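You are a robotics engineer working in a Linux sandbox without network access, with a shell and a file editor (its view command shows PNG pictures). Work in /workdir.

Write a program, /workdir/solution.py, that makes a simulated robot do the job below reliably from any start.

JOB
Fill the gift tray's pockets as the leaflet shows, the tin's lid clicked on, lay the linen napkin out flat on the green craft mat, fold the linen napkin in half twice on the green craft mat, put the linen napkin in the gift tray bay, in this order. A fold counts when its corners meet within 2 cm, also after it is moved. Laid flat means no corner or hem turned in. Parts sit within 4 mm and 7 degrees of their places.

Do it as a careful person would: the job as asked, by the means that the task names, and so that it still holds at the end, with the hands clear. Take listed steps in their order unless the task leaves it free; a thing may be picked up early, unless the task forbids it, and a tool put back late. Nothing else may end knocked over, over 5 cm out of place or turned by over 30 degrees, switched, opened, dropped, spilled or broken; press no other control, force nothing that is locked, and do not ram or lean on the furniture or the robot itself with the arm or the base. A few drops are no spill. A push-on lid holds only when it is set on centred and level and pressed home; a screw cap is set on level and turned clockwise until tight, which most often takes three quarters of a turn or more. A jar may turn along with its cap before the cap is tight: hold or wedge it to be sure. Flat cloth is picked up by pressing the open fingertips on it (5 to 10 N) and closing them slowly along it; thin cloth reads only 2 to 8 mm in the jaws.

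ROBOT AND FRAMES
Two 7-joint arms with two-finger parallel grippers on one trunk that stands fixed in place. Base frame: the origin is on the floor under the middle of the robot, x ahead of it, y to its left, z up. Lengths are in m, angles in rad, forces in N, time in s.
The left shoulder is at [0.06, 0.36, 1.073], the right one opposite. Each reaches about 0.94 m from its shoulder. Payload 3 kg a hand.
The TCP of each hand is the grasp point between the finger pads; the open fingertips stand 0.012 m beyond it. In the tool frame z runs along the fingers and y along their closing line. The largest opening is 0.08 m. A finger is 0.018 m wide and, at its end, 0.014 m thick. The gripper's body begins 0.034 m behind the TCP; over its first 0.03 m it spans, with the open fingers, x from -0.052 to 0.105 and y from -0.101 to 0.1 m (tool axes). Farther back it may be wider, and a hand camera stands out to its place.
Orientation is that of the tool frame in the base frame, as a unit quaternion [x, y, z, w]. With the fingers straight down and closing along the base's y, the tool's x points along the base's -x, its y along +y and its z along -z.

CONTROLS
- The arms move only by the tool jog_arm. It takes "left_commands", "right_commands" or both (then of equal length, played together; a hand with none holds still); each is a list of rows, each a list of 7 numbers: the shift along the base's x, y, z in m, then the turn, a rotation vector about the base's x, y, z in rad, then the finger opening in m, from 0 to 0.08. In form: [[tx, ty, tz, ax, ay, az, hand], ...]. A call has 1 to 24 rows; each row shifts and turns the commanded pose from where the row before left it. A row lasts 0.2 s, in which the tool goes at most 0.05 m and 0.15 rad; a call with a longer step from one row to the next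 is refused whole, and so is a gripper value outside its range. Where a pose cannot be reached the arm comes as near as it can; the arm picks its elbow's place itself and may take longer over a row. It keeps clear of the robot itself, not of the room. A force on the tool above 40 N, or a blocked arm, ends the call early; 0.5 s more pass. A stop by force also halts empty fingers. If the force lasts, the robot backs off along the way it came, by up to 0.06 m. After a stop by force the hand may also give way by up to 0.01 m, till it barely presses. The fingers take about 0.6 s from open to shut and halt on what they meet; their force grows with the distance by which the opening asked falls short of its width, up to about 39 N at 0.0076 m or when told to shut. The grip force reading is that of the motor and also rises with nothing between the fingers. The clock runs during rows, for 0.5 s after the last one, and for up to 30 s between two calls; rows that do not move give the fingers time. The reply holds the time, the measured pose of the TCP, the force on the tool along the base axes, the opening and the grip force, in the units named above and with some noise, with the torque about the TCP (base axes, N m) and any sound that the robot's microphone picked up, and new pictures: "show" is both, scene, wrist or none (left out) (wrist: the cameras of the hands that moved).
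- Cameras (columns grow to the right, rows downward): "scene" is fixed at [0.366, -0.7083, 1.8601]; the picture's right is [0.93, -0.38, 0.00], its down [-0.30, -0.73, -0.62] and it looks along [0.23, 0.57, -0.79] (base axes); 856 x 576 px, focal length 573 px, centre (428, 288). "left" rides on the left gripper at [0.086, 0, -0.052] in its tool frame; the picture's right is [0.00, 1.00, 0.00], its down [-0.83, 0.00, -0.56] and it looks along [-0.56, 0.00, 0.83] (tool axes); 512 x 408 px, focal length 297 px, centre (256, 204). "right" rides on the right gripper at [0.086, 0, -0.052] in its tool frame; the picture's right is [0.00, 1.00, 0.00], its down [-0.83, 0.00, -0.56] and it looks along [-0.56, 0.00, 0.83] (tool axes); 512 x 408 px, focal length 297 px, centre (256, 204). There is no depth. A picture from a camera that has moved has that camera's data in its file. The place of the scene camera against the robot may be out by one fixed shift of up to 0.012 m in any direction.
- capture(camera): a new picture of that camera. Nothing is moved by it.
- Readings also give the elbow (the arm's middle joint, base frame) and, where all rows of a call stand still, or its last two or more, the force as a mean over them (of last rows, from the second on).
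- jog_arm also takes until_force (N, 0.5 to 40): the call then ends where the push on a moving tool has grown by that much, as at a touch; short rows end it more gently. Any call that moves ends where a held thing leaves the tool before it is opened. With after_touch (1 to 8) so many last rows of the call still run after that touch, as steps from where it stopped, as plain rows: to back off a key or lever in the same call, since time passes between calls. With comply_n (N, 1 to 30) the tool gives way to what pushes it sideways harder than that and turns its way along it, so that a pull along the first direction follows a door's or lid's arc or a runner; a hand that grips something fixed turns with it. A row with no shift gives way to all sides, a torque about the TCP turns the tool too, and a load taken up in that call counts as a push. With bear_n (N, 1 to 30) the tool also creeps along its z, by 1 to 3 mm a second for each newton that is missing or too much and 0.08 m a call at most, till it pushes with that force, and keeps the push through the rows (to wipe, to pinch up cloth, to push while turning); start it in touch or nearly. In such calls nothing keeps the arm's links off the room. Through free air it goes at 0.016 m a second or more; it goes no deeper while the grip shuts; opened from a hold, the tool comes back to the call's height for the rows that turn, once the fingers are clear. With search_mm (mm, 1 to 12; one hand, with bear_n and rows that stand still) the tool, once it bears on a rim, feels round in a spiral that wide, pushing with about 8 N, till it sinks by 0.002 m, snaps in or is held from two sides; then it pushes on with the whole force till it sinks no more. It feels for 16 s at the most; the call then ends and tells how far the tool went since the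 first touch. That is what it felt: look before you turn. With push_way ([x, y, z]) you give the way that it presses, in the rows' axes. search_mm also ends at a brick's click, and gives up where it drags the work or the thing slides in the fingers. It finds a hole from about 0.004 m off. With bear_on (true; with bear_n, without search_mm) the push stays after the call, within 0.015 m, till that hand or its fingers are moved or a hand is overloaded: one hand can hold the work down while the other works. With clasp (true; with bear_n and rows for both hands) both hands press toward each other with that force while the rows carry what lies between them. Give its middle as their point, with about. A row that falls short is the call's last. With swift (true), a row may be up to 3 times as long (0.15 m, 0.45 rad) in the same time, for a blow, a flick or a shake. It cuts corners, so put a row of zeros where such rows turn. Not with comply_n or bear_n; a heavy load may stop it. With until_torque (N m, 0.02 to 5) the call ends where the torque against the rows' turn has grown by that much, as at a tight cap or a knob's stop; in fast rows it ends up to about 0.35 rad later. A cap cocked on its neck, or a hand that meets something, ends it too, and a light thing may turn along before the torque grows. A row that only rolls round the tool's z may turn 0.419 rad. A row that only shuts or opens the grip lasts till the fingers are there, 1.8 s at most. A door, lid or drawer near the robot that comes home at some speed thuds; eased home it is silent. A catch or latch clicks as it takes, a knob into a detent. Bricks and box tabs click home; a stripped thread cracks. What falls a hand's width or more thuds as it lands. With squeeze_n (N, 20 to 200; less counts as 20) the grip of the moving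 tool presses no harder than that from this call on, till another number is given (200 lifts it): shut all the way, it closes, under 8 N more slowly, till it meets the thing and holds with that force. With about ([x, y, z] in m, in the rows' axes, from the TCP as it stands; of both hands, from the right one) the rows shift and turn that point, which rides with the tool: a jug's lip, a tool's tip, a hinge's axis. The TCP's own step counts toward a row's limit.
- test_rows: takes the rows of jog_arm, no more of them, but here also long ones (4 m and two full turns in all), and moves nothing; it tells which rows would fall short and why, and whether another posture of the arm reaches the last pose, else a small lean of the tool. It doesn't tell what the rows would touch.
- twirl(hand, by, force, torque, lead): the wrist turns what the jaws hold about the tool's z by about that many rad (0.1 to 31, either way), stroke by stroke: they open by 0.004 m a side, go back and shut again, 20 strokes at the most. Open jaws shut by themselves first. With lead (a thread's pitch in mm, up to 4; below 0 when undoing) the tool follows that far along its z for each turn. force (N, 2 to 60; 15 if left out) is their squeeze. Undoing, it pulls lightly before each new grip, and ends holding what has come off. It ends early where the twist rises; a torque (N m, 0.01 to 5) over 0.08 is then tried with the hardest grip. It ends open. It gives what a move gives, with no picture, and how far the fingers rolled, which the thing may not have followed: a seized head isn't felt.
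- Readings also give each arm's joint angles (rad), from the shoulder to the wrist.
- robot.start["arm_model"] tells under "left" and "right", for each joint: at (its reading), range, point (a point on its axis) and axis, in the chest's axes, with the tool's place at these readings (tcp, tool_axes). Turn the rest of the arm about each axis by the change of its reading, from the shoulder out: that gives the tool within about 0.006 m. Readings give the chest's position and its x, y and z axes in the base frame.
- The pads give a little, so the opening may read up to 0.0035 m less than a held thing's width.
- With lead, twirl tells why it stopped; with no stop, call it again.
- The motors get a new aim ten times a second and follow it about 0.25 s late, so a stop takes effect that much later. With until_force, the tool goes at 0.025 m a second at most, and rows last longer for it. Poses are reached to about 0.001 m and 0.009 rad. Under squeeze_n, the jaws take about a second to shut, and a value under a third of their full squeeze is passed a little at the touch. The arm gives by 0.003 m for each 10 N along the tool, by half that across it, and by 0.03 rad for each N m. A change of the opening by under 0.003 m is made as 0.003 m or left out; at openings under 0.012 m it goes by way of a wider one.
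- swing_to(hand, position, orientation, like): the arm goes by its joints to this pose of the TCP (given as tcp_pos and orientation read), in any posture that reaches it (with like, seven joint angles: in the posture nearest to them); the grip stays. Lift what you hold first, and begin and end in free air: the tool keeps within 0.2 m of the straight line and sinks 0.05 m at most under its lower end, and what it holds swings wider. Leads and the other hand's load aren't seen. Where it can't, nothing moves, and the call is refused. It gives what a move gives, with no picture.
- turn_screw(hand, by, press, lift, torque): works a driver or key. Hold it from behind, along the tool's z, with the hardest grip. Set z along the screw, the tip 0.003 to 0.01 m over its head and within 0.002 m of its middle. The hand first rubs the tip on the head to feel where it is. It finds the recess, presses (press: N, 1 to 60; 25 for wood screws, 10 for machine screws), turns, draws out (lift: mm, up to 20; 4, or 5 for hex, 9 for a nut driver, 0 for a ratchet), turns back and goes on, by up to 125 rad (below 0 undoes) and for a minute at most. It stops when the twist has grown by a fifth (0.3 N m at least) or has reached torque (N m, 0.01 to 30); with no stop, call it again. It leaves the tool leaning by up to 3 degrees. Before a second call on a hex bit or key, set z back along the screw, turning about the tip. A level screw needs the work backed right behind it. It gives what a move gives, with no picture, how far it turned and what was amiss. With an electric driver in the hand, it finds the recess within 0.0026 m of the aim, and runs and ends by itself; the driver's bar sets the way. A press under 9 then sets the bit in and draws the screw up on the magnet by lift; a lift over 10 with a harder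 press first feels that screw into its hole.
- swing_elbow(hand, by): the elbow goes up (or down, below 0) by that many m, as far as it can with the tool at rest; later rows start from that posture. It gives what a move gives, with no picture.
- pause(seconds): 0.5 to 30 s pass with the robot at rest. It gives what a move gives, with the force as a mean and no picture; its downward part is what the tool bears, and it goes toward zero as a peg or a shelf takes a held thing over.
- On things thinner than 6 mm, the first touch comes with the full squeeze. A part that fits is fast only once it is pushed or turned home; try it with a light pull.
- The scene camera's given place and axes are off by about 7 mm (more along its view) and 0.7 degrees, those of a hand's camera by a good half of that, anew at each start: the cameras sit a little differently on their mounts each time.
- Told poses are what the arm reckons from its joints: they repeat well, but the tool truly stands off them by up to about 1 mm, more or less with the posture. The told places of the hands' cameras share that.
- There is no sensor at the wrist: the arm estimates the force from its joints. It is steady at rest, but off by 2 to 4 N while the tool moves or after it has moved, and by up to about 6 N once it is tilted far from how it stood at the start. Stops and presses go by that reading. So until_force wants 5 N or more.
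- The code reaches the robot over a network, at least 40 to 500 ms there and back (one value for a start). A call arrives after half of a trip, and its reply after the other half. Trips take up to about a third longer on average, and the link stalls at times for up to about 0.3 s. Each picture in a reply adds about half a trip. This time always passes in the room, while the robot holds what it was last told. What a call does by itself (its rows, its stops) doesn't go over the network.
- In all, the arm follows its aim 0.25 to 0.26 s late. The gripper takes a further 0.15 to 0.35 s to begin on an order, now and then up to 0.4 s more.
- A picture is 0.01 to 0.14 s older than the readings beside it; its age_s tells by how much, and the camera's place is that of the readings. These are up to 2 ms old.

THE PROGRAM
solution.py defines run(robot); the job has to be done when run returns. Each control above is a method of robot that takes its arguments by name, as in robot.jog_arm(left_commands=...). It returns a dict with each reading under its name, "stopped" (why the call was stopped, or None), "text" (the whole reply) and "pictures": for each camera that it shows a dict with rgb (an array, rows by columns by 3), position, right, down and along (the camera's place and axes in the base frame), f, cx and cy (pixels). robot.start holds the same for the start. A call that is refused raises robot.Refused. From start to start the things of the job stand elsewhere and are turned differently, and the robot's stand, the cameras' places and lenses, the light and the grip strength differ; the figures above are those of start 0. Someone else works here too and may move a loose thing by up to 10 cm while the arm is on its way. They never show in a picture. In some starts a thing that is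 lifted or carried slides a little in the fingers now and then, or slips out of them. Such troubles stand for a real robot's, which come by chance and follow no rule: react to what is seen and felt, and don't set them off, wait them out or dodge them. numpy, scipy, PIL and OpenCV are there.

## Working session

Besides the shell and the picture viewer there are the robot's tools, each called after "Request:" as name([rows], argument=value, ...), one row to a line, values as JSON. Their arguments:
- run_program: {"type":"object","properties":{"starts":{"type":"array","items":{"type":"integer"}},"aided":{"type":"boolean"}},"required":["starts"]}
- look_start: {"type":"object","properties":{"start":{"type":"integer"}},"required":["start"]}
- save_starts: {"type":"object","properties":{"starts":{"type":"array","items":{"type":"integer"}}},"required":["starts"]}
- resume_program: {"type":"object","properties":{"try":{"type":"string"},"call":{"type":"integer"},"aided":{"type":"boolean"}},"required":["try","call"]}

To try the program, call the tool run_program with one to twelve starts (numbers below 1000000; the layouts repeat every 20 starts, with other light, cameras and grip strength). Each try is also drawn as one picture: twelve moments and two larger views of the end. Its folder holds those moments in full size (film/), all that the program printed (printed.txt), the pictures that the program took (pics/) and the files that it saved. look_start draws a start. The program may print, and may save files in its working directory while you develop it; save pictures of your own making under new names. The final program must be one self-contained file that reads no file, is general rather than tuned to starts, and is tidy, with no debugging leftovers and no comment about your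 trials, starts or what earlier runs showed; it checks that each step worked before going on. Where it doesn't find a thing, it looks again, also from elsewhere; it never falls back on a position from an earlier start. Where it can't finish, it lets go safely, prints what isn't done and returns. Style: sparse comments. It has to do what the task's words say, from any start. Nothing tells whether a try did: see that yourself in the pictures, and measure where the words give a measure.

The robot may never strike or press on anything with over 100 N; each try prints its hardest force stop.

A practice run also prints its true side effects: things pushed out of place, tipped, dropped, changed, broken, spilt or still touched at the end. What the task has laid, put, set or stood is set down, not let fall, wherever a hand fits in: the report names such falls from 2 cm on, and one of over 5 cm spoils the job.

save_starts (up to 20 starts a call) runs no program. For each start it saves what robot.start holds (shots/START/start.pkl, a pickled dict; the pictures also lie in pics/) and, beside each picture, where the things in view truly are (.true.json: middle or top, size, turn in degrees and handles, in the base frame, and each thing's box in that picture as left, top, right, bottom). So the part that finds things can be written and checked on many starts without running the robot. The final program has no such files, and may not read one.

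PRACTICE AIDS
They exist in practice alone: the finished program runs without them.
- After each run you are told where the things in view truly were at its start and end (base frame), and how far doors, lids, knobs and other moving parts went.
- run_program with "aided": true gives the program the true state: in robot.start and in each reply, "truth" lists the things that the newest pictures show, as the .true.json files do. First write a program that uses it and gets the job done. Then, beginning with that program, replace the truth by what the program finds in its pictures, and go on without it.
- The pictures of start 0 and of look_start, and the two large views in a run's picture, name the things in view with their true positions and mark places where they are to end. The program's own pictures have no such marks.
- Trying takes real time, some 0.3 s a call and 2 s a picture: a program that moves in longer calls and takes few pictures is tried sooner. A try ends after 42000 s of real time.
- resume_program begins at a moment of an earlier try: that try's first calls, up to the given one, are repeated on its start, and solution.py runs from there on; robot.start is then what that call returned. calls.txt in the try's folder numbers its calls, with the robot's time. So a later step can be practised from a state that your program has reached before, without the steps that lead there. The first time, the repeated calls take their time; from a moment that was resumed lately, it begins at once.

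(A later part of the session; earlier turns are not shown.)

```bash
cd /workdir; cat src/cloth.py
```

```text
# ---------------------------------------------------------------- handling the napkin

TOUCH = MAT + TIPS
OTHER = {"left": "right", "right": "left"}
FLANK = {"left": 1, "right": -1}
FACING = {"left": np.radians(-90), "right": np.radians(107)}
SWEEP = {"left": np.radians([-125, -58]), "right": np.radians([85, 133])}
HIGHEST = {"left": 1.5, "right": 1.44}
LOWEST = {"left": 1.0, "right": 1.04}
RAISED = np.radians(34)
ROUNDS = 14


def aslant(way, pitch):
    """Fingers toward this bearing and this far above level, the camera on top."""
    return upright(way + np.pi, -SQUARE - pitch)


def stance(hand, xy, yaw, floor=MAT, lean=0.0):
    """The pose that presses both fingertips down at xy, or None where it is out of reach."""
    for lean in sorted(np.radians(np.arange(-31, 23)), key=lambda a: abs(a - lean)):
        ahead = TIPS * np.sin(lean) - 0.007 * np.clip(lean / 0.1, -1, 1)
        pos = at(xy - ahead * heading(yaw), floor - 0.0007 + TIPS * np.cos(lean) + 0.007 * abs(np.sin(lean)))
        if 0.26 < stretch(hand, pos, upright(yaw, lean)) < 0.694:
            return pos, upright(yaw, lean), lean
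    return None


def into_reach(xy):
    """The least shift that lets the right hand pinch at this place."""
    away = xy - SHOULDER["right"][:2]
    return -unit(away) * max(norm(away) - 0.808, 0)


class Pinch:
    """Where and how a hand pinches; slide is the way it goes while it shuts."""

    def __init__(self, hand, xy, yaw, opening, slide=(0, 0), floor=MAT, lean=0.0):
        self.hand, self.xy, self.yaw, self.opening = hand, np.asarray(xy, float), yaw, opening
        self.slide = np.asarray(slide, float)
        self.pose = stance(hand, self.xy, yaw, floor, lean)


def side_pinch(hand, xy, inward, bite, floor=MAT, lean=0.0):
    """Closes evenly along a side with the camera outside, a little askew where the arm reaches no other way."""
    yaw = easy_yaw(hand, xy, bearing(inward), 2 * np.pi)
    pinches = [Pinch(hand, xy, yaw + FLANK[hand] * skew, bite, floor=floor, lean=lean) for skew in np.arange(0, 0.5, 0.06)]
    return next((p for p in pinches if p.pose), pinches[0])


class Hold:
    """Cloth held by one hand or taut between both; its angle is the bearing from the right side to the left one."""

    def __init__(self, rig, width=None, lean=0.0, angle=None):
        span = (rig.pos("left") - rig.pos("right"))[:2]
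        hands = HANDS if angle is None else HANDS[:1]
        self.angle, self.width = (bearing(span), width or norm(span)) if angle is None else (angle, 0.0)
        self.lean = lean
        self.yaws = {h: rig.yaw(h) - self.angle for h in hands}

    def places(self, xy, angle, width=None):
        half = (width or self.width) / 2 * heading(angle)
        return {h: xy + FLANK[h] * half for h in self.yaws}

    def station(self, xy, heights, angle, width=None):
        station = {}
        for (hand, place), z in zip(self.places(xy, angle, width).items(), np.broadcast_to(heights, 2)):
            station[hand] = at(place, z), reaching(hand, at(place, z), upright(angle + self.yaws[hand], self.lean))
        return station

    def within_reach(self, xy, z, angle):
        for _ in range(40):
            place = self.places(xy, angle).get("right")
            if place is None or in_reach("right", at(place, z)):
                break
            xy = xy - 0.005 * heading(radial("right", place) * (z > 0.9))
        return xy


class Napkin:
    """The work on the napkin."""

    def __init__(self, rig, packer):
        self.rig, self.packer = rig, packer
        self.mat, self.place, self.spot = None, None, None
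        self.stage, self.dog_ear = "heaped", None

    @property
    def tray(self):
        return self.packer.tray

    @property
    def bay(self):
        return Frame(self.tray.world(BAY), self.tray.yaw, (0.106, 0.108))

    # ------------------------------------------------------------ looking

    def view_from(self, xy, height):
        rig, xy, lean = self.rig, np.asarray(xy, float), np.radians(-20)
        yaw = float(np.clip(radial("left", xy), -0.3, 0.3))
        pos = viewpoint(at(xy - heading(yaw) * height * 0.15, MAT + height), yaw, lean)
        while stretch("left", pos, upright(yaw, lean)) > 0.68:
            pos, lean = pos - at(heading(radial("left", pos)) * 0.015, 0), lean + 0.03
        rig.travel(*rig.route("left", pos, yaw, lean, OPEN))
        rig.untwist("left")
        return rig.look("left")

    def find_mat(self):
        """Finds the mat, the napkin's place at the corner that both arms reach, and the spot where the napkin is hung."""
        views, guess = [], self.tray.world([0.12, 0.48])
        for _ in range(4):
            views.append(self.view_from(guess - [0.02, 0], 0.58))
            for mat in map(green_area, (views[-1:], views)):
                if mat is not None and mat.half.min() > 0.255:
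                    self.mat, self.place = mat, Frame(mat.world(0.012 - mat.half), mat.yaw, (0, 0))
                    self.spot = np.array([0.48, np.clip(mat.centre[1] - 0.2, 0.12, 0.17)])
                    while norm(self.place.world([0, SIDE]) - SHOULDER["left"][:2]) < 0.29 or self.place.centre[0] < 0.33:
                        self.place.centre = self.place.world([0.005, 0])
                    log("mat", mat.centre, mat.yaw, mat.half, "origin", self.place.centre)  #DBG
                    return
            guess = np.array([0.6, 0.4]) if mat is None else mat.centre
        raise Trouble("the mat was not found")

    def outline(self, view, z):
        mask = napkin_pixels(view, self.mat, self.packer.brown)
        shape = None if mask is None else Outline(view, mask, z)
        if shape is not None:  #DBG
            dbg_shape(self, shape)  #DBG
        return shape

    def survey(self, xy, height=0.44, z=MAT + 0.002):
        for guess, above in ((xy, height), (self.mat.centre, 0.56), (self.tray.world([0.2, 0.06]), 0.5), (self.tray.centre, 0.5)):
            shape = self.outline(self.view_from(guess, above), z)
            if shape is not None and (shape.seen.mean() < 0.98 or norm(shape.centre - guess) > 0.12):
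                shape = self.outline(self.view_from(shape.centre, height + 0.03), z)
            if shape is not None and shape.area > 0.004:
                return shape
        raise Trouble("the napkin was not found")

    def sight(self, hand, turn, z, top, depth):
        """What the hand's camera, at this height, sees of the hanging cloth from top down."""
        rot = aslant(FACING[hand] + 0.4 * turn, RAISED)
        pos = at(self.spot - 0.27 * heading(FACING[hand] + turn), z) - rot.apply(CAMERA_AT)
        self.move({hand: (at(pos, max(pos[2], LOWEST[hand])), rot, OPEN)}, {"rows": 1})
        return Screen(self.rig.look(hand), at(self.spot, top), depth)

    # ------------------------------------------------------------ moves

    def move(self, *stations, **options):
        stopped = self.rig.travel(*stations, **options)
        if stopped:
            raise Trouble(f"a move ended early: {stopped}")

    def lifted(self, hand, by, shift=(0, 0)):
        """The pose of a hand that rises from where it aims."""
        pos, rot = self.rig.aim[hand]
        return pos + at(shift, by), reaching(hand, pos + at(shift, by), rot)

    def park(self):
        """Takes the right hand out of the way, past the left one if need be."""
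        rig = self.rig
        for _ in range(3):
            pos = rig.pos("right")
            if not rig.travel({"right": (at(pos - [0, 0.03, 0], max(pos[2], 0.88)),)}, *rig.route("right", at([0.40, self.tray.centre[1] - 0.32], 1.02), 0.3, 0.0)):
                break
            rig.travel(*rig.route("left", at([0.5, rig.pos("left")[1] + 0.1], max(rig.pos("left")[2], 1.1)), 0.3))
            rig.untwist("left")
        rig.untwist("right")

    def hover(self, pinches, above=0.05):
        if any(p.pose is None for p in pinches):
            raise Trouble("the napkin is out of reach")
        wide = 0.04 * (len(pinches) > 1)
        for p in sorted(pinches, key=lambda p: p.hand):
            self.move(*self.rig.route(p.hand, p.pose[0] + [0, FLANK[p.hand] * wide, above + wide / 2], p.yaw, p.pose[2], p.opening))
        self.move(*({p.hand: (p.pose[0] + UP * z, p.pose[1]) for p in pinches} | {"pace": 0.03} for z in (0.04, 0.018)))
        self.rig.settle(*(p.hand for p in pinches))

    def pinch(self, *pinches, above=0.05, step=0.0065):
        """Sets the fingertips down and closes them along the cloth, without a rest in between."""
        rig, rows = self.rig, {}
        self.hover(pinches, above)
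        steps = int(max(p.opening for p in pinches) / step)
        for p in pinches:
            down = np.r_[p.pose[0] - rig.pos(p.hand), (p.pose[1] * rig.rot(p.hand).inv()).as_rotvec()]
            openings = [*np.linspace(p.opening, 0.013, steps)[1:], 0.0, 0.0, 0.0]
            rows[p.hand] = [[*(down * t), p.opening] for t in (0.4, 0.3, 0.2, 0.1)] + [
                [*(p.slide / len(openings)), 0, 0, 0, 0.02 * (-1) ** i, o] for i, o in enumerate(openings)]
            rig.grip[p.hand] = 0.0
        rig.play(rows, squeeze_n=200)
        for p in pinches: rig.look(p.hand)  #DBG
        rig.travel({p.hand: (rig.pos(p.hand) + UP * 0.025,) for p in pinches} | {"pace": 0.013})
        return all(self.holds(p.hand) for p in pinches)

    def holds(self, hand):
        return self.rig.grip[hand] < 0.01 and self.rig.width(hand) >= 0.0011

    def check(self, *hands):
        for hand in hands:
            if not self.holds(hand):
                raise Trouble(f"the {hand} hand holds no cloth")

    def drop(self, *hands):
        self.rig.travel({h: (None, None, 0.04) for h in hands}, {h: self.lifted(h, 0.08) for h in hands})

    def abandon(self):
        """Sets down on the mat whatever the hands still hold, and takes them clear."""
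        rig = self.rig
        holders = sorted(filter(self.holds, HANDS), key=lambda h: rig.pos(h)[2])
        if max(rig.pos(h)[2] for h in holders or HANDS) < TOUCH + 0.05:
            holders = []
        for hand in HANDS:
            if hand not in holders[-1:]:
                pos = rig.pos(hand)
                aside = at(pos[:2] + [0, FLANK[hand] * 0.12 * (pos[2] > 0.95)], max(pos[2], 0.95))
                rig.travel({hand: (None, None, 0.05)}, {hand: (aside, reaching(hand, aside, rig.rot(hand)))})
        if "right" not in holders[-1:]:
            self.park()
        if "left" not in holders[-1:]:
            rig.travel(*rig.route("left", at(self.place.world([0.2, 0.42]), 1.15), 0.0))
        for hand in holders[-1:]:
            xy = self.place.world([0.1, 0.08] if hand == "right" else [0.2, 0.2])
            for place, z in ((rig.pos(hand), 1.25), (xy + [0.06, 0], 1.2), (xy, TOUCH + 0.03)):
                rig.travel(*rig.route(hand, at(place, z), radial(hand, place)), pace=0.035)
            self.drop(hand)
            self.park()

    def glide(self, hold, xy, z, angle):
        """Carries the hold gently, rising first."""
        now = np.array([self.rig.pos(h) for h in hold.yaws])
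        span = now[0] - now[-1]
        start = np.r_[now.mean(0)[:2], hold.angle, norm(span[:2]), now[0, 2], now[-1, 2]]
        way = np.r_[xy, angle, hold.width, z, z] - start
        n = 4 + int(max(norm(way[:2]) + abs(way[2]) * hold.width / 2, abs(way[2]) * 0.35, abs(way[4])) / 0.03)
        stations = []
        for t in np.arange(1, n + 1) / n:
            s = start + way * np.repeat([0.5 - 0.5 * np.cos(np.pi * t), np.sin(SQUARE * t)], (4, 2))
            stations.append(hold.station(s[:2], s[4:], s[2], s[3]))
        self.move(*stations, {"rows": 3})
        self.rig.settle(*hold.yaws)
        hold.angle = angle
        self.check(*hold.yaws)

    def draw(self, hold, origin, way, angle, path, pace=0.035):
        """Lifts the cloth clear, then draws it along a path of distances from the origin and heights."""
        places = self.mat.local([origin + way * d for d, _ in path])
        places[:, 0] = np.minimum(places[:, 0], self.mat.half[0] - 0.06)
        path = [(hold.within_reach(xy, TOUCH + z, angle), TOUCH + z, angle) for xy, (_, z) in zip(self.mat.world(places), path)]
        self.glide(hold, *path[0])
        self.rig.look("left")  #DBG
        self.move(*(hold.station(*p) for p in path[1:]), pace=pace)
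        self.check(*hold.yaws)

    def shove(self, xy, yaw, path, floor):
        """The left fingertips press on the cloth and take it along a path of places and turns."""
        yaw = easy_yaw("left", xy, yaw, turn=path[-1][1])
        path = [(xy, 0.0)] + path
        presses = [Pinch("left", place, yaw + turn, OPEN, floor=floor) for place, turn in path]
        if any(p.pose is None for p in presses):
            raise Trouble("the napkin is out of reach")
        self.hover(presses[:1])
        stations = [{"left": b.pose[:2], "rows": int(max(norm(b.xy - a.xy) / 0.018, abs(b.yaw - a.yaw) / 0.12)) + 1} for a, b in zip(presses, presses[1:])]
        self.rig.travel({"left": presses[0].pose[:2], "pace": 0.005}, *stations, {"left": (presses[-1].pose[0] + UP * 0.06,), "pace": 0.025})

    # ------------------------------------------------------------ opening it out in the air

    def grab(self, shape, by_top):
        """The left hand takes the napkin and hangs it up: a heap by its top, a folded one by its top layer at the open corner."""
        rig, folded = self.rig, self.stage == "folded"
        core = shape.core(0.025 if folded else 0.04)
        wanted = shape.centre if by_top else shape.quad[2 if folded else 3 if self.dog_ear is None else self.dog_ear]
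        beyond = np.abs(norm(core - SHOULDER["left"][:2], axis=1) - 0.59) - 0.23
        on_rim = self.tray.holds(core, -0.045) & ~self.bay.holds(core, 0.045)
        xy = core[np.argmin(norm(core - wanted, axis=1) + 10 * np.maximum(beyond, 0) + on_rim)]
        floor = MAT + 0.003 * self.tray.holds(xy) + 0.001 * np.clip(SIDE ** 2 / shape.area - 1, 0, 4)
        yaw = self.tray.yaw - SQUARE if self.tray.holds(xy) else radial("left", xy)
        pinches = [Pinch("left", xy, yaw, bite, floor=floor - deeper) for bite, deeper in ((0.035, 0), (0.06, 0), (0.07, 0.002))[not folded:]]
        if by_top and pinches[0].pose:
            pos, _, lean = pinches[0].pose
            self.move(*rig.route("left", pos + UP * 0.1, yaw, lean, 0.04))
            for height in (0.04, 0.02):
                if not self.holds("left"):
                    self.move({"left": (None, None, 0.04)}, {"left": (pos + UP * height,), "pace": 0.015}, {"left": (None, None, 0.0)}, squeeze_n=200)
        for pinch in pinches:
            if not self.holds("left"):
                self.pinch(pinch, above=0.08)
        self.check("left")
        self.stage = "heaped"
        self.move(*rig.route("left", at(xy + 0.1 * (self.spot - xy), 1.0), yaw), pace=0.035)
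        self.move(*rig.route("left", at(xy + 0.6 * (self.spot - xy), 1.25), 0.3), pace=0.035)
        self.move(*rig.route("left", at(self.spot, HIGHEST["left"]), SQUARE, np.radians(-60)), pace=0.035)
< truncated lines 294-364 >
...heck(hand)
        self.level(at(self.spot, 1.33), np.clip(norm(rig.pos("left") - rig.pos("right")), 0.12, 0.22), {h: aslant(FACING[h], np.radians(-50)) for h in HANDS})
        self.check(hand)
        self.move({holder: (None, None, 0.05)}, {holder: (at(self.spot + [0, FLANK[holder] * 0.24], 1.3),)})

    def second_corner(self):
        """The right hand takes the higher of the two corners that hang beside the left hand's. Tells the yaw that untwists the hem."""
        rig, top = self.rig, at(self.spot, 1.41)
        tag("B")  #DBG
        self.move(*rig.route("left", top, 1.5, 0.0), pace=0.025)
        yaws, misses = list(np.radians([-65, -130, -195, 5, 70])), 0
        for _ in range(8):
            if not yaws or misses > 1:
                break
            yaw = yaws.pop(0)
            self.move(*rig.route("left", top, yaw, 0.0), {"rows": 8})
            self.check("left")
            found = outer_corner([self.sight("right", turn, top[2] - drop, top[2] - 0.19, 0.18) for turn, drop in ((0, 0.22), (-0.42, 0.32), (0.42, 0.32))])
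            dbg_corner(rig, yaw, found)  #DBG
            if found is None or not 0.23 < top[2] - found[0][2] < 0.303:
                continue
            tip, hem, side = found
            inward = bearing(top - tip)
            way = bearing(hem) + np.clip(wrap(inward - bearing(hem)), -0.6, 0.6)
            turn = wrap(FACING["right"] - side * 0.3 - way)
            way = np.clip(FACING["right"] + wrap(way - FACING["right"]), *SWEEP["right"])
            if abs(wrap(way - bearing(hem))) > 0.9 or abs(wrap(way - inward)) > 1.15:
                yaws.insert(0, np.clip(wrap(yaw + turn + 1.2) - 1.2, -3.9, 1.5))
            elif self.take("right", tip + (V["depthB"] + 0.006 * misses) * unit(hem + unit(top - tip)), way, V["open2"]):
                wound = wrap(side * (yaw - inward) - SQUARE) + SQUARE
                log("WOUND", side, np.degrees(wound))  #DBG
                return SQUARE + 2 * np.pi * round((yaw - side * wound - inward) / (2 * np.pi))
            else:
                yaws.insert(0, yaw)
                misses += 1
        return None

    def taut_width(self):
        """Draws the hands apart till the hem pulls at them. Tells how far apart they hold it without a pull."""
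        rig, pulls = self.rig, []
        while len(pulls) < 7 and (not pulls or pulls[-1] < min(pulls) + 3):
            self.move({h: (rig.aim[h][0] + [0, FLANK[h] * 0.003, 0],) for h in HANDS}, {"rows": 2})
            pulls.append((rig.force("right") - rig.force("left"))[1] / 2)
        log("PULLS", np.array(pulls), norm(rig.aim["left"][0] - rig.aim["right"][0]))  #DBG
        return norm(rig.aim["left"][0] - rig.aim["right"][0]) - V["ease"]

    def unfurl(self):
        """Ends with the napkin hanging open from two neighbouring corners."""
        rig = self.rig
        for swap in range(V["swaps"]):
            self.hand_over("right")
            self.hand_over("left", comb=self.dog_ear is not None and not swap)
            yaw = self.second_corner() if rig.width("left") < 0.0045 else None
            if yaw is not None:
                break
            self.move(*rig.route("left", at(self.spot, 1.41), 1.5, 0.0))
        else:
            raise Trouble("no second corner came free")
        tag("lay")  #DBG
        yaw = float(np.clip(yaw, radial("left", self.place.world([0, SIDE])) - 3.45, 1.5))
        log("untwist", np.degrees(yaw))  #DBG
        self.move(*rig.route("left", rig.pos("left") - UP * 0.02, yaw, 0.0))
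        yaws, lean = {"left": yaw, "right": radial("right", self.place.centre) - 1.96}, np.radians(-15)
        self.level(at(self.spot + [0, 0.03], 1.2), 0.272, {h: upright(yaws[h], lean) for h in HANDS})
        self.check(*HANDS)
        hold = Hold(rig, self.taut_width(), lean)
        hold.yaws = {h: yaws[h] - SQUARE for h in HANDS}
        return hold

    def lay(self, hold):
        """Draws the napkin out on the mat toward the robot."""
        self.draw(hold, self.place.world([0.026, SIDE / 2]), -heading(self.mat.yaw), self.mat.yaw + SQUARE - 0.04,
                  [(-0.41, 0.365), (-0.345, 0.29), (-0.16, 0.135), (-0.035, 0.045), (0, 0.026)])
        self.rig.look("left"); self.rig.look("right")  #DBG
        self.drop(*HANDS)
        self.stage = "spread"
        self.park()

    def smooth(self, shape, place, corner, stretched):
        """Both hands press beside the near right corner and another one, and draw them apart to where they belong."""
        tag("S%d" % corner)  #DBG
        presses, goals = [], {}
        for hand, k in (("right", 0), ("left", corner)):
            inward, least = unit(shape.quad[k - 2] - shape.quad[k]), max(0.036 if corner == 2 else 0.028, 2 * min(shape.blunt[k], 0.025) + 0.02)
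            inset = next((d for d in np.arange(least, 0.1, 0.004) if depth_in(shape.points, shape.quad[k] + inward * d) > 0.017), 0.1)
            presses.append(Pinch(hand, shape.quad[k] + inward * inset, place.yaw + np.pi / 4, 0.012))
            goal = place.world((CORNERS[k] + 1) / 2 * (SIDE + stretched) - CORNERS[k] * inset / 2 ** 0.5)
            goals[hand] = stance(hand, goal, presses[-1].yaw, lean=presses[-1].pose[2] if presses[-1].pose else 0.0)
        if None in goals.values():
            raise Trouble("the napkin is out of reach")
        self.hover(presses, 0.04)
        self.move({p.hand: p.pose[:2] for p in presses} | {"pace": 0.005}, {h: goal[:2] for h, goal in goals.items()} | {"pace": 0.008, "rows": 5},
                  {h: (goal[0] + UP * 0.06,) for h, goal in goals.items()} | {"pace": 0.02})
        self.park()

    def even_out(self, place):
        """Smooths the napkin till it lies flat and square, its near right corner at the place."""
        stretched, corner = 0.0, None
        for attempt in range(5):
            tag("o")  #DBG
            shape, slack = self.survey(place.world([0.17, 0.19])), 0.0005 * attempt
            spread = shape.area / SIDE ** 2
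            self.dog_ear = int(np.argmax(shape.blunt)) if spread > 0.93 and shape.blunt.max() > 0.0105 else None
            astray = np.abs(place.local(shape.quad) - (CORNERS + 1) / 2 * SIDE)
            if (shape.is_oblong((0.323, 0.341), (0.323, 0.341), 0.0058 + slack, 0.0058 + slack) and abs(shape.skew) < 0.007 + 3 * slack
                    and astray[:2].mean() < 0.006 + slack and self.mat.holds(shape.quad, min(self.mat.local(place.centre) + self.mat.half) - 0.012).all()):
                return shape
            if spread < (0.75, 0.88, 0.93, 0.95, 2)[attempt] or (attempt > 1 and self.dog_ear is not None):
                break
            if corner == 2:
                stretched += np.clip(0.35 * shape.skew, -0.003, 0.003)
            corner = 3 if corner == 2 and abs(shape.skew) < 0.012 and (shape.dent > 0.0058 or shape.blunt[[0, 3]].max() > 0.0058) else 2
            self.smooth(shape, place, corner, stretched if corner == 2 else V["hem"])
        raise Trouble("the napkin does not lie flat")

    def flatten(self, shape, by_top):
        """Lays the napkin flat on the mat, then brings its right hem within the right hand's reach."""
        tag("grab")  #DBG
        self.grab(shape, by_top)
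        self.lay(self.unfurl())
        shape = self.even_out(self.place)
        shift = into_reach(self.place.world([SIDE / 2, 0.016]))
        return self.even_out(Frame(self.place.centre + shift, self.place.yaw, (0, 0))) if shift.any() else shape

    # ------------------------------------------------------------ folding

    def drape(self, hold, crease, way, angle, bite, thick):
        """Lays the doubled cloth down behind its crease and lets the crease tip over."""
        rig, hang = self.rig, (SIDE - bite) / 2
        self.draw(hold, crease - way * bite / 2, way, angle,
                  [(-hang - 0.05, hang + 0.03), (-hang - 0.005, hang - 0.02), (-0.075, 0.075), (-0.025, 0.03), (0, thick + 0.004)], 0.03)
        rig.look("left")  #DBG
        rig.travel({h: (rig.aim[h][0] + at(way * 0.012, 0.002), None, 0.03) for h in hold.yaws} | {"rows": 4})
        rig.travel({h: self.lifted(h, 0.012, way * 0.04) for h in hold.yaws} | {"pace": 0.015},
                   {h: self.lifted(h, 0.1, way * 0.04) for h in hold.yaws})

    def expect(self, shape, length, width, dent, blunt):
        dbg_gaps(shape.is_oblong(length, width, dent, blunt))  #DBG
        if not shape.is_oblong(length, width, dent, blunt):
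            raise Trouble("the napkin's corners do not meet")
        return shape

    def first_fold(self, shape):
        """Both hands lift the napkin by the middles of its side hems."""
        tag("F1")  #DBG
        ends = {"right": shape.quad[:2].mean(0), "left": shape.quad[2:].mean(0)}
        line, way = unit(ends["left"] - ends["right"]), -heading(self.mat.yaw)
        self.pinch(*(side_pinch(h, ends[h] - FLANK[h] * line * V["in1"] - 0.002 * way, -FLANK[h] * line, V["b1"]) for h in HANDS[::-1]), above=0.04)
        self.check(*HANDS)
        self.stage = "folded"
        crease = self.place.world([max(0.04, 0.42 - self.place.centre[0]), 0.18])
        self.drape(Hold(self.rig), crease, way, self.mat.yaw + SQUARE, V["b1"], 0.003)
        self.park()
        tag("o1")  #DBG
        return self.expect(self.survey(crease - way * 0.085, 0.38, MAT + 0.003), (0.161, 0.173), (0.326, 0.344), 0.007, 0.0085)

    def turn_strip(self, shape):
        """Turns the strip on the mat till it points at the robot, its crease to the right."""
        tag("R")  #DBG
        angle = bearing(shape.quad[2:].mean(0) - shape.quad[:2].mean(0)) - SQUARE
        turn, end = wrap(self.mat.yaw + SQUARE - angle), np.array([0.17, 0.135])
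        while end[1] > 0.088 and norm(self.place.world(end - [0, 0.068]) - SHOULDER["right"][:2]) > 0.77:
            end[1] -= 0.005
        end = self.place.world(end) + into_reach(self.place.world(end - [0, 0.068]))
        self.shove(shape.quad.mean(0), angle, [(self.place.world([0.185, 0.19]), 0.3 * turn), (self.place.world([0.185, 0.17]), 0.7 * turn), (end, turn)], MAT)
        tag("o1b")  #DBG
        return self.expect(self.survey(end, 0.38, MAT + 0.003), (0.324, 0.346), (0.16, 0.175), 0.009, 0.01)

    def second_fold(self, shape):
        """Both hands, leaning apart, lift the strip by the middles of its long sides."""
        tag("F2")  #DBG
        bite, way, line, middle = V["b2"], -heading(self.mat.yaw), across(heading(shape.turn)), shape.quad.mean(0)
        half = line @ (shape.quad[2:].mean(0) - middle) - V["in2"]
        lean = float(np.arcsin(max(0.264 - 2 * half, 0) / 0.38))
        self.pinch(*(side_pinch(h, middle + FLANK[h] * half * line, -FLANK[h] * line, bite, MAT + 0.0037 - V["press"], lean) for h in HANDS[::-1]),
                   above=0.04, step=V["step"])
        self.check(*HANDS)
        crease = self.place.world([max(0.06, 0.42 - self.place.centre[0]), max(self.place.local(shape.centre)[1], 0.1)])
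        self.drape(Hold(self.rig, lean=lean), crease, way, self.mat.yaw + SQUARE, bite, 0.006)
        self.park()
        tag("o2")  #DBG
        shape = self.survey(crease - way * 0.085, 0.28, MAT + 0.005)
        closeups(self, shape)  #DBG
        return self.expect(shape, (0.162, 0.173), (0.162, 0.173), 0.007, 0.009)

    # ------------------------------------------------------------ stowing

    def line_up(self, shape, goal):
        """Slides the packet along the mat and sets it square to the tray."""
        tag("U")  #DBG
        middle, turn = shape.quad.mean(0), wrap(self.tray.yaw - shape.turn)
        self.shove(middle + 0.025 * heading(shape.turn), shape.turn,
                   [(middle + t * (goal - middle) + 0.025 * heading(self.tray.yaw), t * turn) for t in (0.4, 0.7, 1)], MAT + 0.002)
        tag("o2b")  #DBG
        return self.expect(self.survey(goal, 0.28, MAT + 0.005), (0.16, 0.175), (0.16, 0.175), 0.009, 0.011)

    def stow(self, shape):
        """Takes the packet by its closed corner and draws it over the rim into the bay."""
        tag("refind")  #DBG
        self.move(*self.rig.route("left", at(self.place.world([0.15, 0.35]), 1.05), 0.0))
        self.packer.refind_tray()
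        self.park()
        rig, way, goal, inner = self.rig, -unit(self.tray.axes.sum(0)), self.bay.world([0.012, 0]), V["inner"]
        shape = self.line_up(shape, goal - way * 0.335)
        tag("T")  #DBG
        bite = inner + 0.012
        pinch = Pinch("left", shape.quad[0] + way * (bite / 2 - inner), bearing(way) + SQUARE, bite, -way * (bite - 0.008) / 2, MAT + 0.002)
        self.pinch(pinch, above=0.06)
        self.check("left")
        start, end = rig.pos("left")[:2], goal + way * (norm(shape.quad[0] - shape.quad.mean(0)) - inner + 0.01)
        self.move({"left": (at(start + way * 0.02, V["lift"]), upright(pinch.yaw))}, {"left": (at(end - way * 0.04, V["lift"]),)},
                  {"left": (at(end, RIM + TIPS + 0.004),)}, pace=0.015)
        rig.look("left")  #DBG
        rig.travel({"left": (None, None, 0.04), "rows": 4})
        rig.travel({"left": (at(end + way * 0.015, 0.8),), "pace": 0.01}, {"left": (at(end + way * 0.015, 0.88),)})

    def centre_in_bay(self):
        """Slides the packet off the rim where it rests on it."""
        for attempt in range(4):
            tag("o3")  #DBG
            shape = self.survey(self.bay.centre, 0.3, MAT + 0.008)
            off, turn = self.bay.local(shape.quad.mean(0)), wrap(self.bay.yaw - shape.turn)
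            log("BAY", off, np.degrees(turn), self.bay.half - np.abs(self.bay.local(shape.points)).max(0))  #DBG
            if self.bay.holds(shape.points, 0.003).all():
                closeups(self, shape, True)  #DBG
                return self.expect(shape, (0.158, 0.178), (0.158, 0.178), 0.011, 0.013)
            if attempt == 3 or norm(off) > 0.08:
                raise Trouble("the napkin does not lie in the bay")
            tag("C"); print("C", end=" ")  #DBG
            press = np.clip(off, -0.03, 0.03)
            self.shove(self.bay.world(press), self.bay.yaw - SQUARE - turn / 2, [(self.bay.world(np.clip(press - off, -0.03, 0.03)), turn)], MAT + 0.005)

    def work(self):
        """Does the job from the opening out to the stowing, and over again where a step fails."""
        self.park()
        self.find_mat()
        guess, problem = self.tray.world([0.21, 0.065]), None
        for attempt in range(ROUNDS):
            if time.time() - _T0 > V["wall"]: raise Trouble("wall")  #DBG
            tag("o0"); print("|", end=" ")  #DBG
            shape, guess = self.survey(guess), self.place.world([0.17, 0.19])
            try:
                shape = self.flatten(shape, self.stage == "heaped" and attempt % 2 == 0)
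                self.stow(self.second_fold(self.turn_strip(self.first_fold(shape))))
                self.centre_in_bay()
                if dbg_again(self): continue  #DBG
                return
            except Trouble as trouble:
                dbg_trouble(trouble)  #DBG
                problem = trouble
                self.abandon()
        raise problem
```

```bash
cd /workdir; sed -n 290,368p src/cloth.py
```

```text
        self.stage = "heaped"
        self.move(*rig.route("left", at(xy + 0.1 * (self.spot - xy), 1.0), yaw), pace=0.035)
        self.move(*rig.route("left", at(xy + 0.6 * (self.spot - xy), 1.25), 0.3), pace=0.035)
        self.move(*rig.route("left", at(self.spot, HIGHEST["left"]), SQUARE, np.radians(-60)), pace=0.035)

    def approach(self, hand, point, way, opening):
        """Brings the raised fingers round a point of the hanging cloth. Tells the way back."""
        way = np.clip(FACING[hand] + wrap(way - FACING[hand], np.pi), *SWEEP[hand])
        back = -at(heading(way), 0.25)
        self.move({hand: (point + 0.08 * back, aslant(way, RAISED), opening)}, {hand: (point + 0.04 * back,), "pace": 0.025},
                  {hand: (point,), "pace": 0.014})
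        self.rig.look(hand)  #DBG
        return 0.12 * back * [1, 1, 0]

    def take(self, hand, point, way, opening):
        """Closes the fingers on a point of the hanging cloth; backs off again if they stay empty."""
        back = self.approach(hand, point, way, opening)
        self.move({hand: (None, None, 0.0)}, squeeze_n=200)
        dbg_take(self.rig, hand, way)  #DBG
        if not self.holds(hand):
            self.move({hand: (None, None, opening)}, {hand: (point + back,)})
        return self.holds(hand)

    def comb(self, hand, tip, way):
        """Draws the nearly shut fingers down over the hanging tip, which turns a dog-ear out."""
        tag("comb"); print("comb", end=" ")  #DBG
        back = self.approach(hand, tip + UP * 0.038, way, OPEN)
        self.move({hand: (None, None, 0.004)})
        self.rig.look(hand)  #DBG
        self.rig.travel({hand: (tip - UP * 0.04,)}, pace=0.005, until_force=12)
        self.rig.look(hand)  #DBG
        self.move({hand: (None, None, OPEN)}, {hand: (tip - UP * 0.04 + back,)})

    def level(self, middle, apart, rots):
        """Swings both hands about each other till they are level, never farther apart than the cloth allows."""
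        rig = self.rig
        start, span = (rig.pos("left") + rig.pos("right")) / 2, rig.pos("left") - rig.pos("right")
        swing = Rot.align_vectors([[0, 1, 0]], [span])[0].as_rotvec()
        turns = {h: (rots[h] * rig.rot(h).inv()).as_rotvec() for h in HANDS}
        stations = []
        for t in np.arange(1, 9) / 8:
            half = Rot.from_rotvec(swing * t).apply(span) * (1 + t * (apart / norm(span) - 1)) / 2
            stations.append({h: (start + t * (middle - start) + FLANK[h] * half, Rot.from_rotvec(turns[h] * t) * rig.rot(h)) for h in HANDS})
        self.move(*stations, pace=0.03)

    def lowest_tip(self, hand):
        """The lowest tip of what the other hand holds, and the bearing along which it lies."""
        top, screens = HIGHEST[OTHER[hand]], []
        for drop in (0.36, 0.22):
            screens = [self.sight(hand, 0, top - drop, top - 0.04, 0.48)]
            if low := screens[0].lowest():
                screens += [self.sight(hand, aside, min(low[0][2], 1.32), low[0][2] + 0.14, 0.2) for aside in (-0.42, 0.42)]
                break
        found = hanging_tip(screens)
        dbg_tip(self.rig, OTHER[hand], found)  #DBG
        if found is None or norm(found[0][:2] - self.spot) > 0.16 or not 0.11 < top - found[0][2] < 0.485:
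            raise Trouble("no tip of the napkin hangs free")
        return found

    def hand_over(self, hand, comb=False):
        """The hand takes the lowest tip of what the other one holds, which then lets go."""
        rig, holder = self.rig, OTHER[hand]
        tag("tip " + hand)  #DBG
        if rig.rot(hand).apply(UP)[2] < -0.85:
            self.move(*rig.route(hand, at(self.spot + [0, FLANK[hand] * 0.36], 1.12), FACING[hand] + FLANK[hand] * (np.pi - 0.2), -0.35, OPEN))
        for attempt in range(4):
            turn = attempt % 2 * (0.4 if hand == "right" else 0.28)
            self.move({holder: (at(self.spot, HIGHEST[holder]), aslant(FACING[holder] - turn, np.radians(-30)))}, pace=0.025)
            self.check(holder)
            if comb and not attempt:
                self.comb(hand, *self.lowest_tip(hand))
            tip, way = self.lowest_tip(hand)
            if self.take(hand, tip + UP * (V["depth"] + 0.005 * (hand == "right") + 0.009 * attempt), way, V["open"]):
                break
        self.check(hand)
        self.level(at(self.spot, 1.33), np.clip(norm(rig.pos("left") - rig.pos("right")), 0.12, 0.22), {h: aslant(FACING[h], np.radians(-50)) for h in HANDS})
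        self.check(hand)
        self.move({holder: (None, None, 0.05)}, {holder: (at(self.spot + [0, FLANK[holder] * 0.24], 1.3),)})
```

```bash
cd /workdir; cat src/core.py
```

```text
"""Packs the gift tray, then lays out, folds and stows the napkin."""
import itertools

import cv2
import numpy as np
from scipy import ndimage
from scipy.optimize import least_squares
from scipy.spatial.transform import Rotation as Rot

HANDS = ("left", "right")
BENCH = 0.74
TIPS = 0.012
OPEN = 0.08
SQUARE = np.pi / 2
DOWN = Rot.from_quat([0, 1, 0, 0])
UP = np.array([0.0, 0.0, 1.0])
CAMERA_AT = np.array([0.086, 0.0, -0.052])
SHOULDER = {"left": np.array([0.06, 0.36, 1.073]), "right": np.array([0.06, -0.36, 1.073])}
norm = np.linalg.norm


class Trouble(Exception):
    """A step did not work."""


# ---------------------------------------------------------------- geometry

def unit(v):
    v = np.asarray(v, float)
    return v / max(norm(v), 1e-12)


def heading(angle):
    return np.array([np.cos(angle), np.sin(angle)])


def bearing(v):
    return float(np.arctan2(v[1], v[0]))


def across(v):
    return np.array([-v[1], v[0]])


def wrap(angle, period=2 * np.pi):
    return (angle + period / 2) % period - period / 2


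def at(xy, z):
    return np.array([xy[0], xy[1], z], float)


def upright(yaw=0.0, lean=0.0):
    """Fingers down, the camera behind the heading yaw, fingertips swung ahead by lean."""
    return Rot.from_euler("z", yaw) * Rot.from_euler("y", -lean) * DOWN


def radial(hand, xy):
    return bearing(np.asarray(xy)[:2] - SHOULDER[hand][:2])


def stretch(hand, pos, rot):
    """Distance from the shoulder to the wrist."""
    z = rot.apply(UP)
    v = np.asarray(pos) - 0.207 * z - SHOULDER[hand]
    axial = v @ z
    return float(np.hypot(axial, norm(v - axial * z) - 0.088))


def wrist_room(hand, xy, yaw):
    """Angle left to the nearer stop of the last joint; yaw is not wrapped."""
    turn = (yaw - radial(hand, xy)) * (1 if hand == "left" else -1)
    return min(2.07 - turn, turn + 3.64)


def reaching(hand, pos, wanted):
    """The orientation nearest to the wanted one that the arm reaches comfortably."""
    side = at(across(heading(radial(hand, pos))), 0.0)
    tried = []
    for lean in sorted(np.radians(np.arange(-30, 76, 2)), key=abs):
        tried.append(Rot.from_rotvec(-lean * side) * wanted)
        if 0.27 <= stretch(hand, pos, tried[-1]) <= 0.69:
            return tried[-1]
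    return min(tried, key=lambda rot: abs(stretch(hand, pos, rot) - 0.5))


def in_reach(hand, pos):
    return stretch(hand, pos, reaching(hand, pos, DOWN)) <= 0.692


def easy_yaw(hand, xy, yaw, period=np.pi, turn=0.0):
    """The equivalent yaw that suits the wrist best, also after a further turn."""
    return min((yaw + k * period for k in range(-4, 5)), key=lambda y: abs(y + turn / 2 - radial(hand, xy))
               + 30 * max(0.0, 0.3 - min(wrist_room(hand, xy, y), wrist_room(hand, xy, y + turn))))


class View:
    """A picture with the pose of its camera."""

    def __init__(self, picture, mount=None, opening=OPEN):
        self.rgb = np.asarray(picture["rgb"])
        self.light = np.log(cv2.GaussianBlur(self.rgb.astype(np.float32), (0, 0), 0.7) + 4)
        self.told = np.array(picture["position"], float), Rot.from_matrix(
            np.array([picture["right"], picture["down"], picture["along"]], float).T).as_matrix()
        self.f, self.centre = picture["f"], np.array([picture["cx"], picture["cy"]]) - 0.5
        self.size = self.rgb.shape[1::-1]
        self.opening, self.clear = opening, self.unhidden(opening)
        self.correct(np.zeros(6) if mount is None else mount)

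    def unhidden(self, opening):
        """One where neither the hand's own fingers nor the picture's border are near."""
        mask = np.zeros(self.size[::-1], np.uint8)
        mask[3:-3, 3:-3] = 1
        axes = np.array([[0, 1, 0], [-0.829, 0, -0.559], [-0.559, 0, 0.829]])
        for side in (-1, 1):
            box = np.array([[x, side * (opening / 2 + y), z] for x in (-0.013, 0.013) for y, z in
                            ((-0.002, 0.014), (0.018, 0.014), (-0.002, -0.034), (0.036, -0.034))])
            q = (box - CAMERA_AT) @ axes.T
            cv2.fillConvexPoly(mask, cv2.convexHull(np.int32(q[:, :2] / q[:, 2:] * self.f + self.centre)), 0)
        return np.float32(mask)

    def correct(self, mount):
        pos, axes = self.told
        self.pos = pos + axes @ mount[:3]
        self.axes = axes @ Rot.from_rotvec(mount[3:]).as_matrix()

    def project(self, points):
        q = (np.asarray(points, float) - self.pos) @ self.axes
        return q[..., :2] / np.maximum(q[..., 2:], 1e-4) * self.f + self.centre

    def ray(self, pixels):
        q = (np.asarray(pixels, float) - self.centre) / self.f
        return np.concatenate([q, np.ones_like(q[..., :1])], -1) @ self.axes.T

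    def on_plane(self, pixels, z):
        d = self.ray(pixels)
        return self.pos + d * (z - self.pos[2]) / np.minimum(d[..., 2:], -1e-6)

    def sample(self, image, pixels):
        p = np.asarray(pixels, np.float32)
        grid = p.reshape(-1, p.shape[-2], 2)
        out = cv2.remap(image, grid[..., 0], grid[..., 1], cv2.INTER_LINEAR, borderValue=0)
        return out.reshape(p.shape[:-1] + image.shape[2:])


class Chart:
    """A level raster over the bench: columns run along x, rows along y."""

    def __init__(self, middle, half, step):
        self.step = step
        self.origin = np.asarray(middle, float)[:2] - half
        n = np.round(2 * np.broadcast_to(half, 2) / step).astype(int) + 1
        self.xy = self.origin + step * np.stack(np.meshgrid(np.arange(n[0]), np.arange(n[1])), -1)

    def draw(self, view, image, z):
        points = np.concatenate([self.xy, np.full(self.xy.shape[:2] + (1,), z)], -1)
        return view.sample(image, view.project(points))

    def world(self, cells):
        return self.origin + self.step * np.asarray(cells, float)

    def cell(self, xy):
        return (np.asarray(xy, float) - self.origin) / self.step


# ---------------------------------------------------------------- the robot

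class Rig:
    """Both arms, moved through absolute poses."""

    def __init__(self, robot):
        self.robot = robot
        self.state = dict(robot.start)
        self.grip = {h: OPEN for h in HANDS}
        self.mount = {h: np.zeros(6) for h in HANDS}
        self.heard = ""
        dbg_init(self)  #DBG
        self.aim = {h: (self.pos(h), self.rot(h)) for h in HANDS}

    def call(self, control, **arguments):
        reply = getattr(self.robot, control)(**arguments)
        self.state.update(reply)
        self.heard += "".join(line for line in reply["text"].lower().splitlines() if "sound" in line or "heard" in line)
        dbg_call(self, control, arguments, reply)  #DBG
        return reply

    def pos(self, hand):
        return np.array(self.state[hand + "_tcp_pos"], float)

    def rot(self, hand):
        return Rot.from_quat(self.state[hand + "_orientation"])

    def force(self, hand):
        return np.array(self.state[hand + "_contact_force"], float)

    def width(self, hand):
        return float(self.state[hand + "_grip_width"])

    def joints(self, hand):
        return np.array(self.state[hand + "_joint angles"], float)

    def yaw(self, hand):
        """The hand's yaw, unwrapped the way its last joint stands."""
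        y = self.rot(hand).apply([0, 1, 0])
        rough = radial(hand, self.pos(hand)) + self.joints(hand)[6] * (1 if hand == "left" else -1)
        return rough + wrap(bearing(y) - np.pi / 2 - rough)

    def look(self, hand):
        return View(self.call("capture", camera=hand)["pictures"][hand], self.mount[hand], self.width(hand))

    def play(self, rows, **options):
        """Sends rows in as many calls as needed; returns why they stopped, or None."""
        for first in range(0, len(next(iter(rows.values()))), 24):
            batch = {h: np.array(r[first:first + 24], float) for h, r in rows.items()}
            stopped = self.call("jog_arm", **{h + "_commands": r.tolist() for h, r in batch.items()}, **options)["stopped"]
            for h, r in batch.items():
                pos, rot = self.aim[h]
                for row in r:
                    pos, rot = pos + row[:3], Rot.from_rotvec(row[3:6]) * rot
                self.aim[h] = pos, rot
                if not stopped and (norm(pos - self.pos(h)) > 0.014 or (rot * self.rot(h).inv()).magnitude() > 0.12):
                    stopped = "fell short"
                    log("FELL SHORT", h, pos)  #DBG
            if stopped:
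                self.aim.update({h: (self.pos(h), self.rot(h)) for h in rows})
                return stopped
        return None

    def settle(self, *hands):
        """At rest in free air, the measured pose is the commanded one."""
        self.aim.update({h: (self.pos(h), self.rot(h)) for h in hands})

    def travel(self, *stations, pace=0.048, **options):
        """Each station maps hands to (position, orientation, opening); None keeps a value."""
        hands = [h for h in HANDS if any(h in s for s in stations)]
        now = dict(self.aim)
        rows = {h: [] for h in hands}
        for station in stations:
            steps = {}
            for h in hands:
                pos, rot, grip = (*station.get(h, ()), None, None, None)[:3]
                pos = now[h][0] if pos is None else np.asarray(pos, float)
                rot = now[h][1] if rot is None else rot
                if grip is not None:
                    self.grip[h] = float(np.clip(grip, 0.0, OPEN))
                steps[h] = np.r_[pos - now[h][0], (rot * now[h][1].inv()).as_rotvec()]
                now[h] = pos, rot
            need = max(max(norm(s[:3]) / station.get("pace", pace), norm(s[3:]) / 0.145) for s in steps.values())
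            n = max(int(np.ceil(need)), station.get("rows", 1))
            for h in hands:
                rows[h] += [np.r_[steps[h] / n, self.grip[h]]] * n
        return self.play(rows, **options)

    def route(self, hand, pos, yaw, lean=None, grip=None):
        """Stations of a straight move in which the wrist turns the way its joint allows."""
        start, pos, yaw0 = self.pos(hand), np.asarray(pos, float), self.yaw(hand)
        goal = reaching(hand, pos, upright(yaw)) if lean is None else upright(yaw, lean)
        tilt0 = (upright(yaw0).inv() * self.rot(hand)).as_rotvec()
        tilt1 = (upright(yaw).inv() * goal).as_rotvec()
        n = int(np.ceil(abs(yaw - yaw0) / 1.4)) or 1
        return [{hand: (start + t * (pos - start),
                        upright(yaw0 + t * (yaw - yaw0)) * Rot.from_rotvec(tilt0 + t * (tilt1 - tilt0)), grip)}
                for t in np.arange(1, n + 1) / n]

    def untwist(self, hand):
        """High above the bench, brings the arm back to its plain posture if it has left it."""
        q = self.joints(hand)
        if self.pos(hand)[2] > 1.0 and max(abs(q[2]), abs(q[4]) / 1.5) > 0.7:
            try:
                self.call("swing_to", hand=hand, position=self.aim[hand][0].tolist(), orientation=self.aim[hand][1].as_quat().tolist(),
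                          like=[radial(hand, self.pos(hand)) * (-1 if hand == "left" else 1), 0.0, 0.0, q[3], 0.0, q[5], q[6]])
            except self.robot.Refused as e:
                log("REFUSED", e)  #DBG
                return
            self.settle(hand)

    def go(self, hand, pos=None, rot=None, grip=None, **options):
        return self.travel({hand: (pos, rot, grip)}, **options)


def viewpoint(camera, yaw, lean):
    """Where the TCP is when the hand's camera is at this place."""
    return np.asarray(camera, float) - upright(yaw, lean).apply(CAMERA_AT)
```

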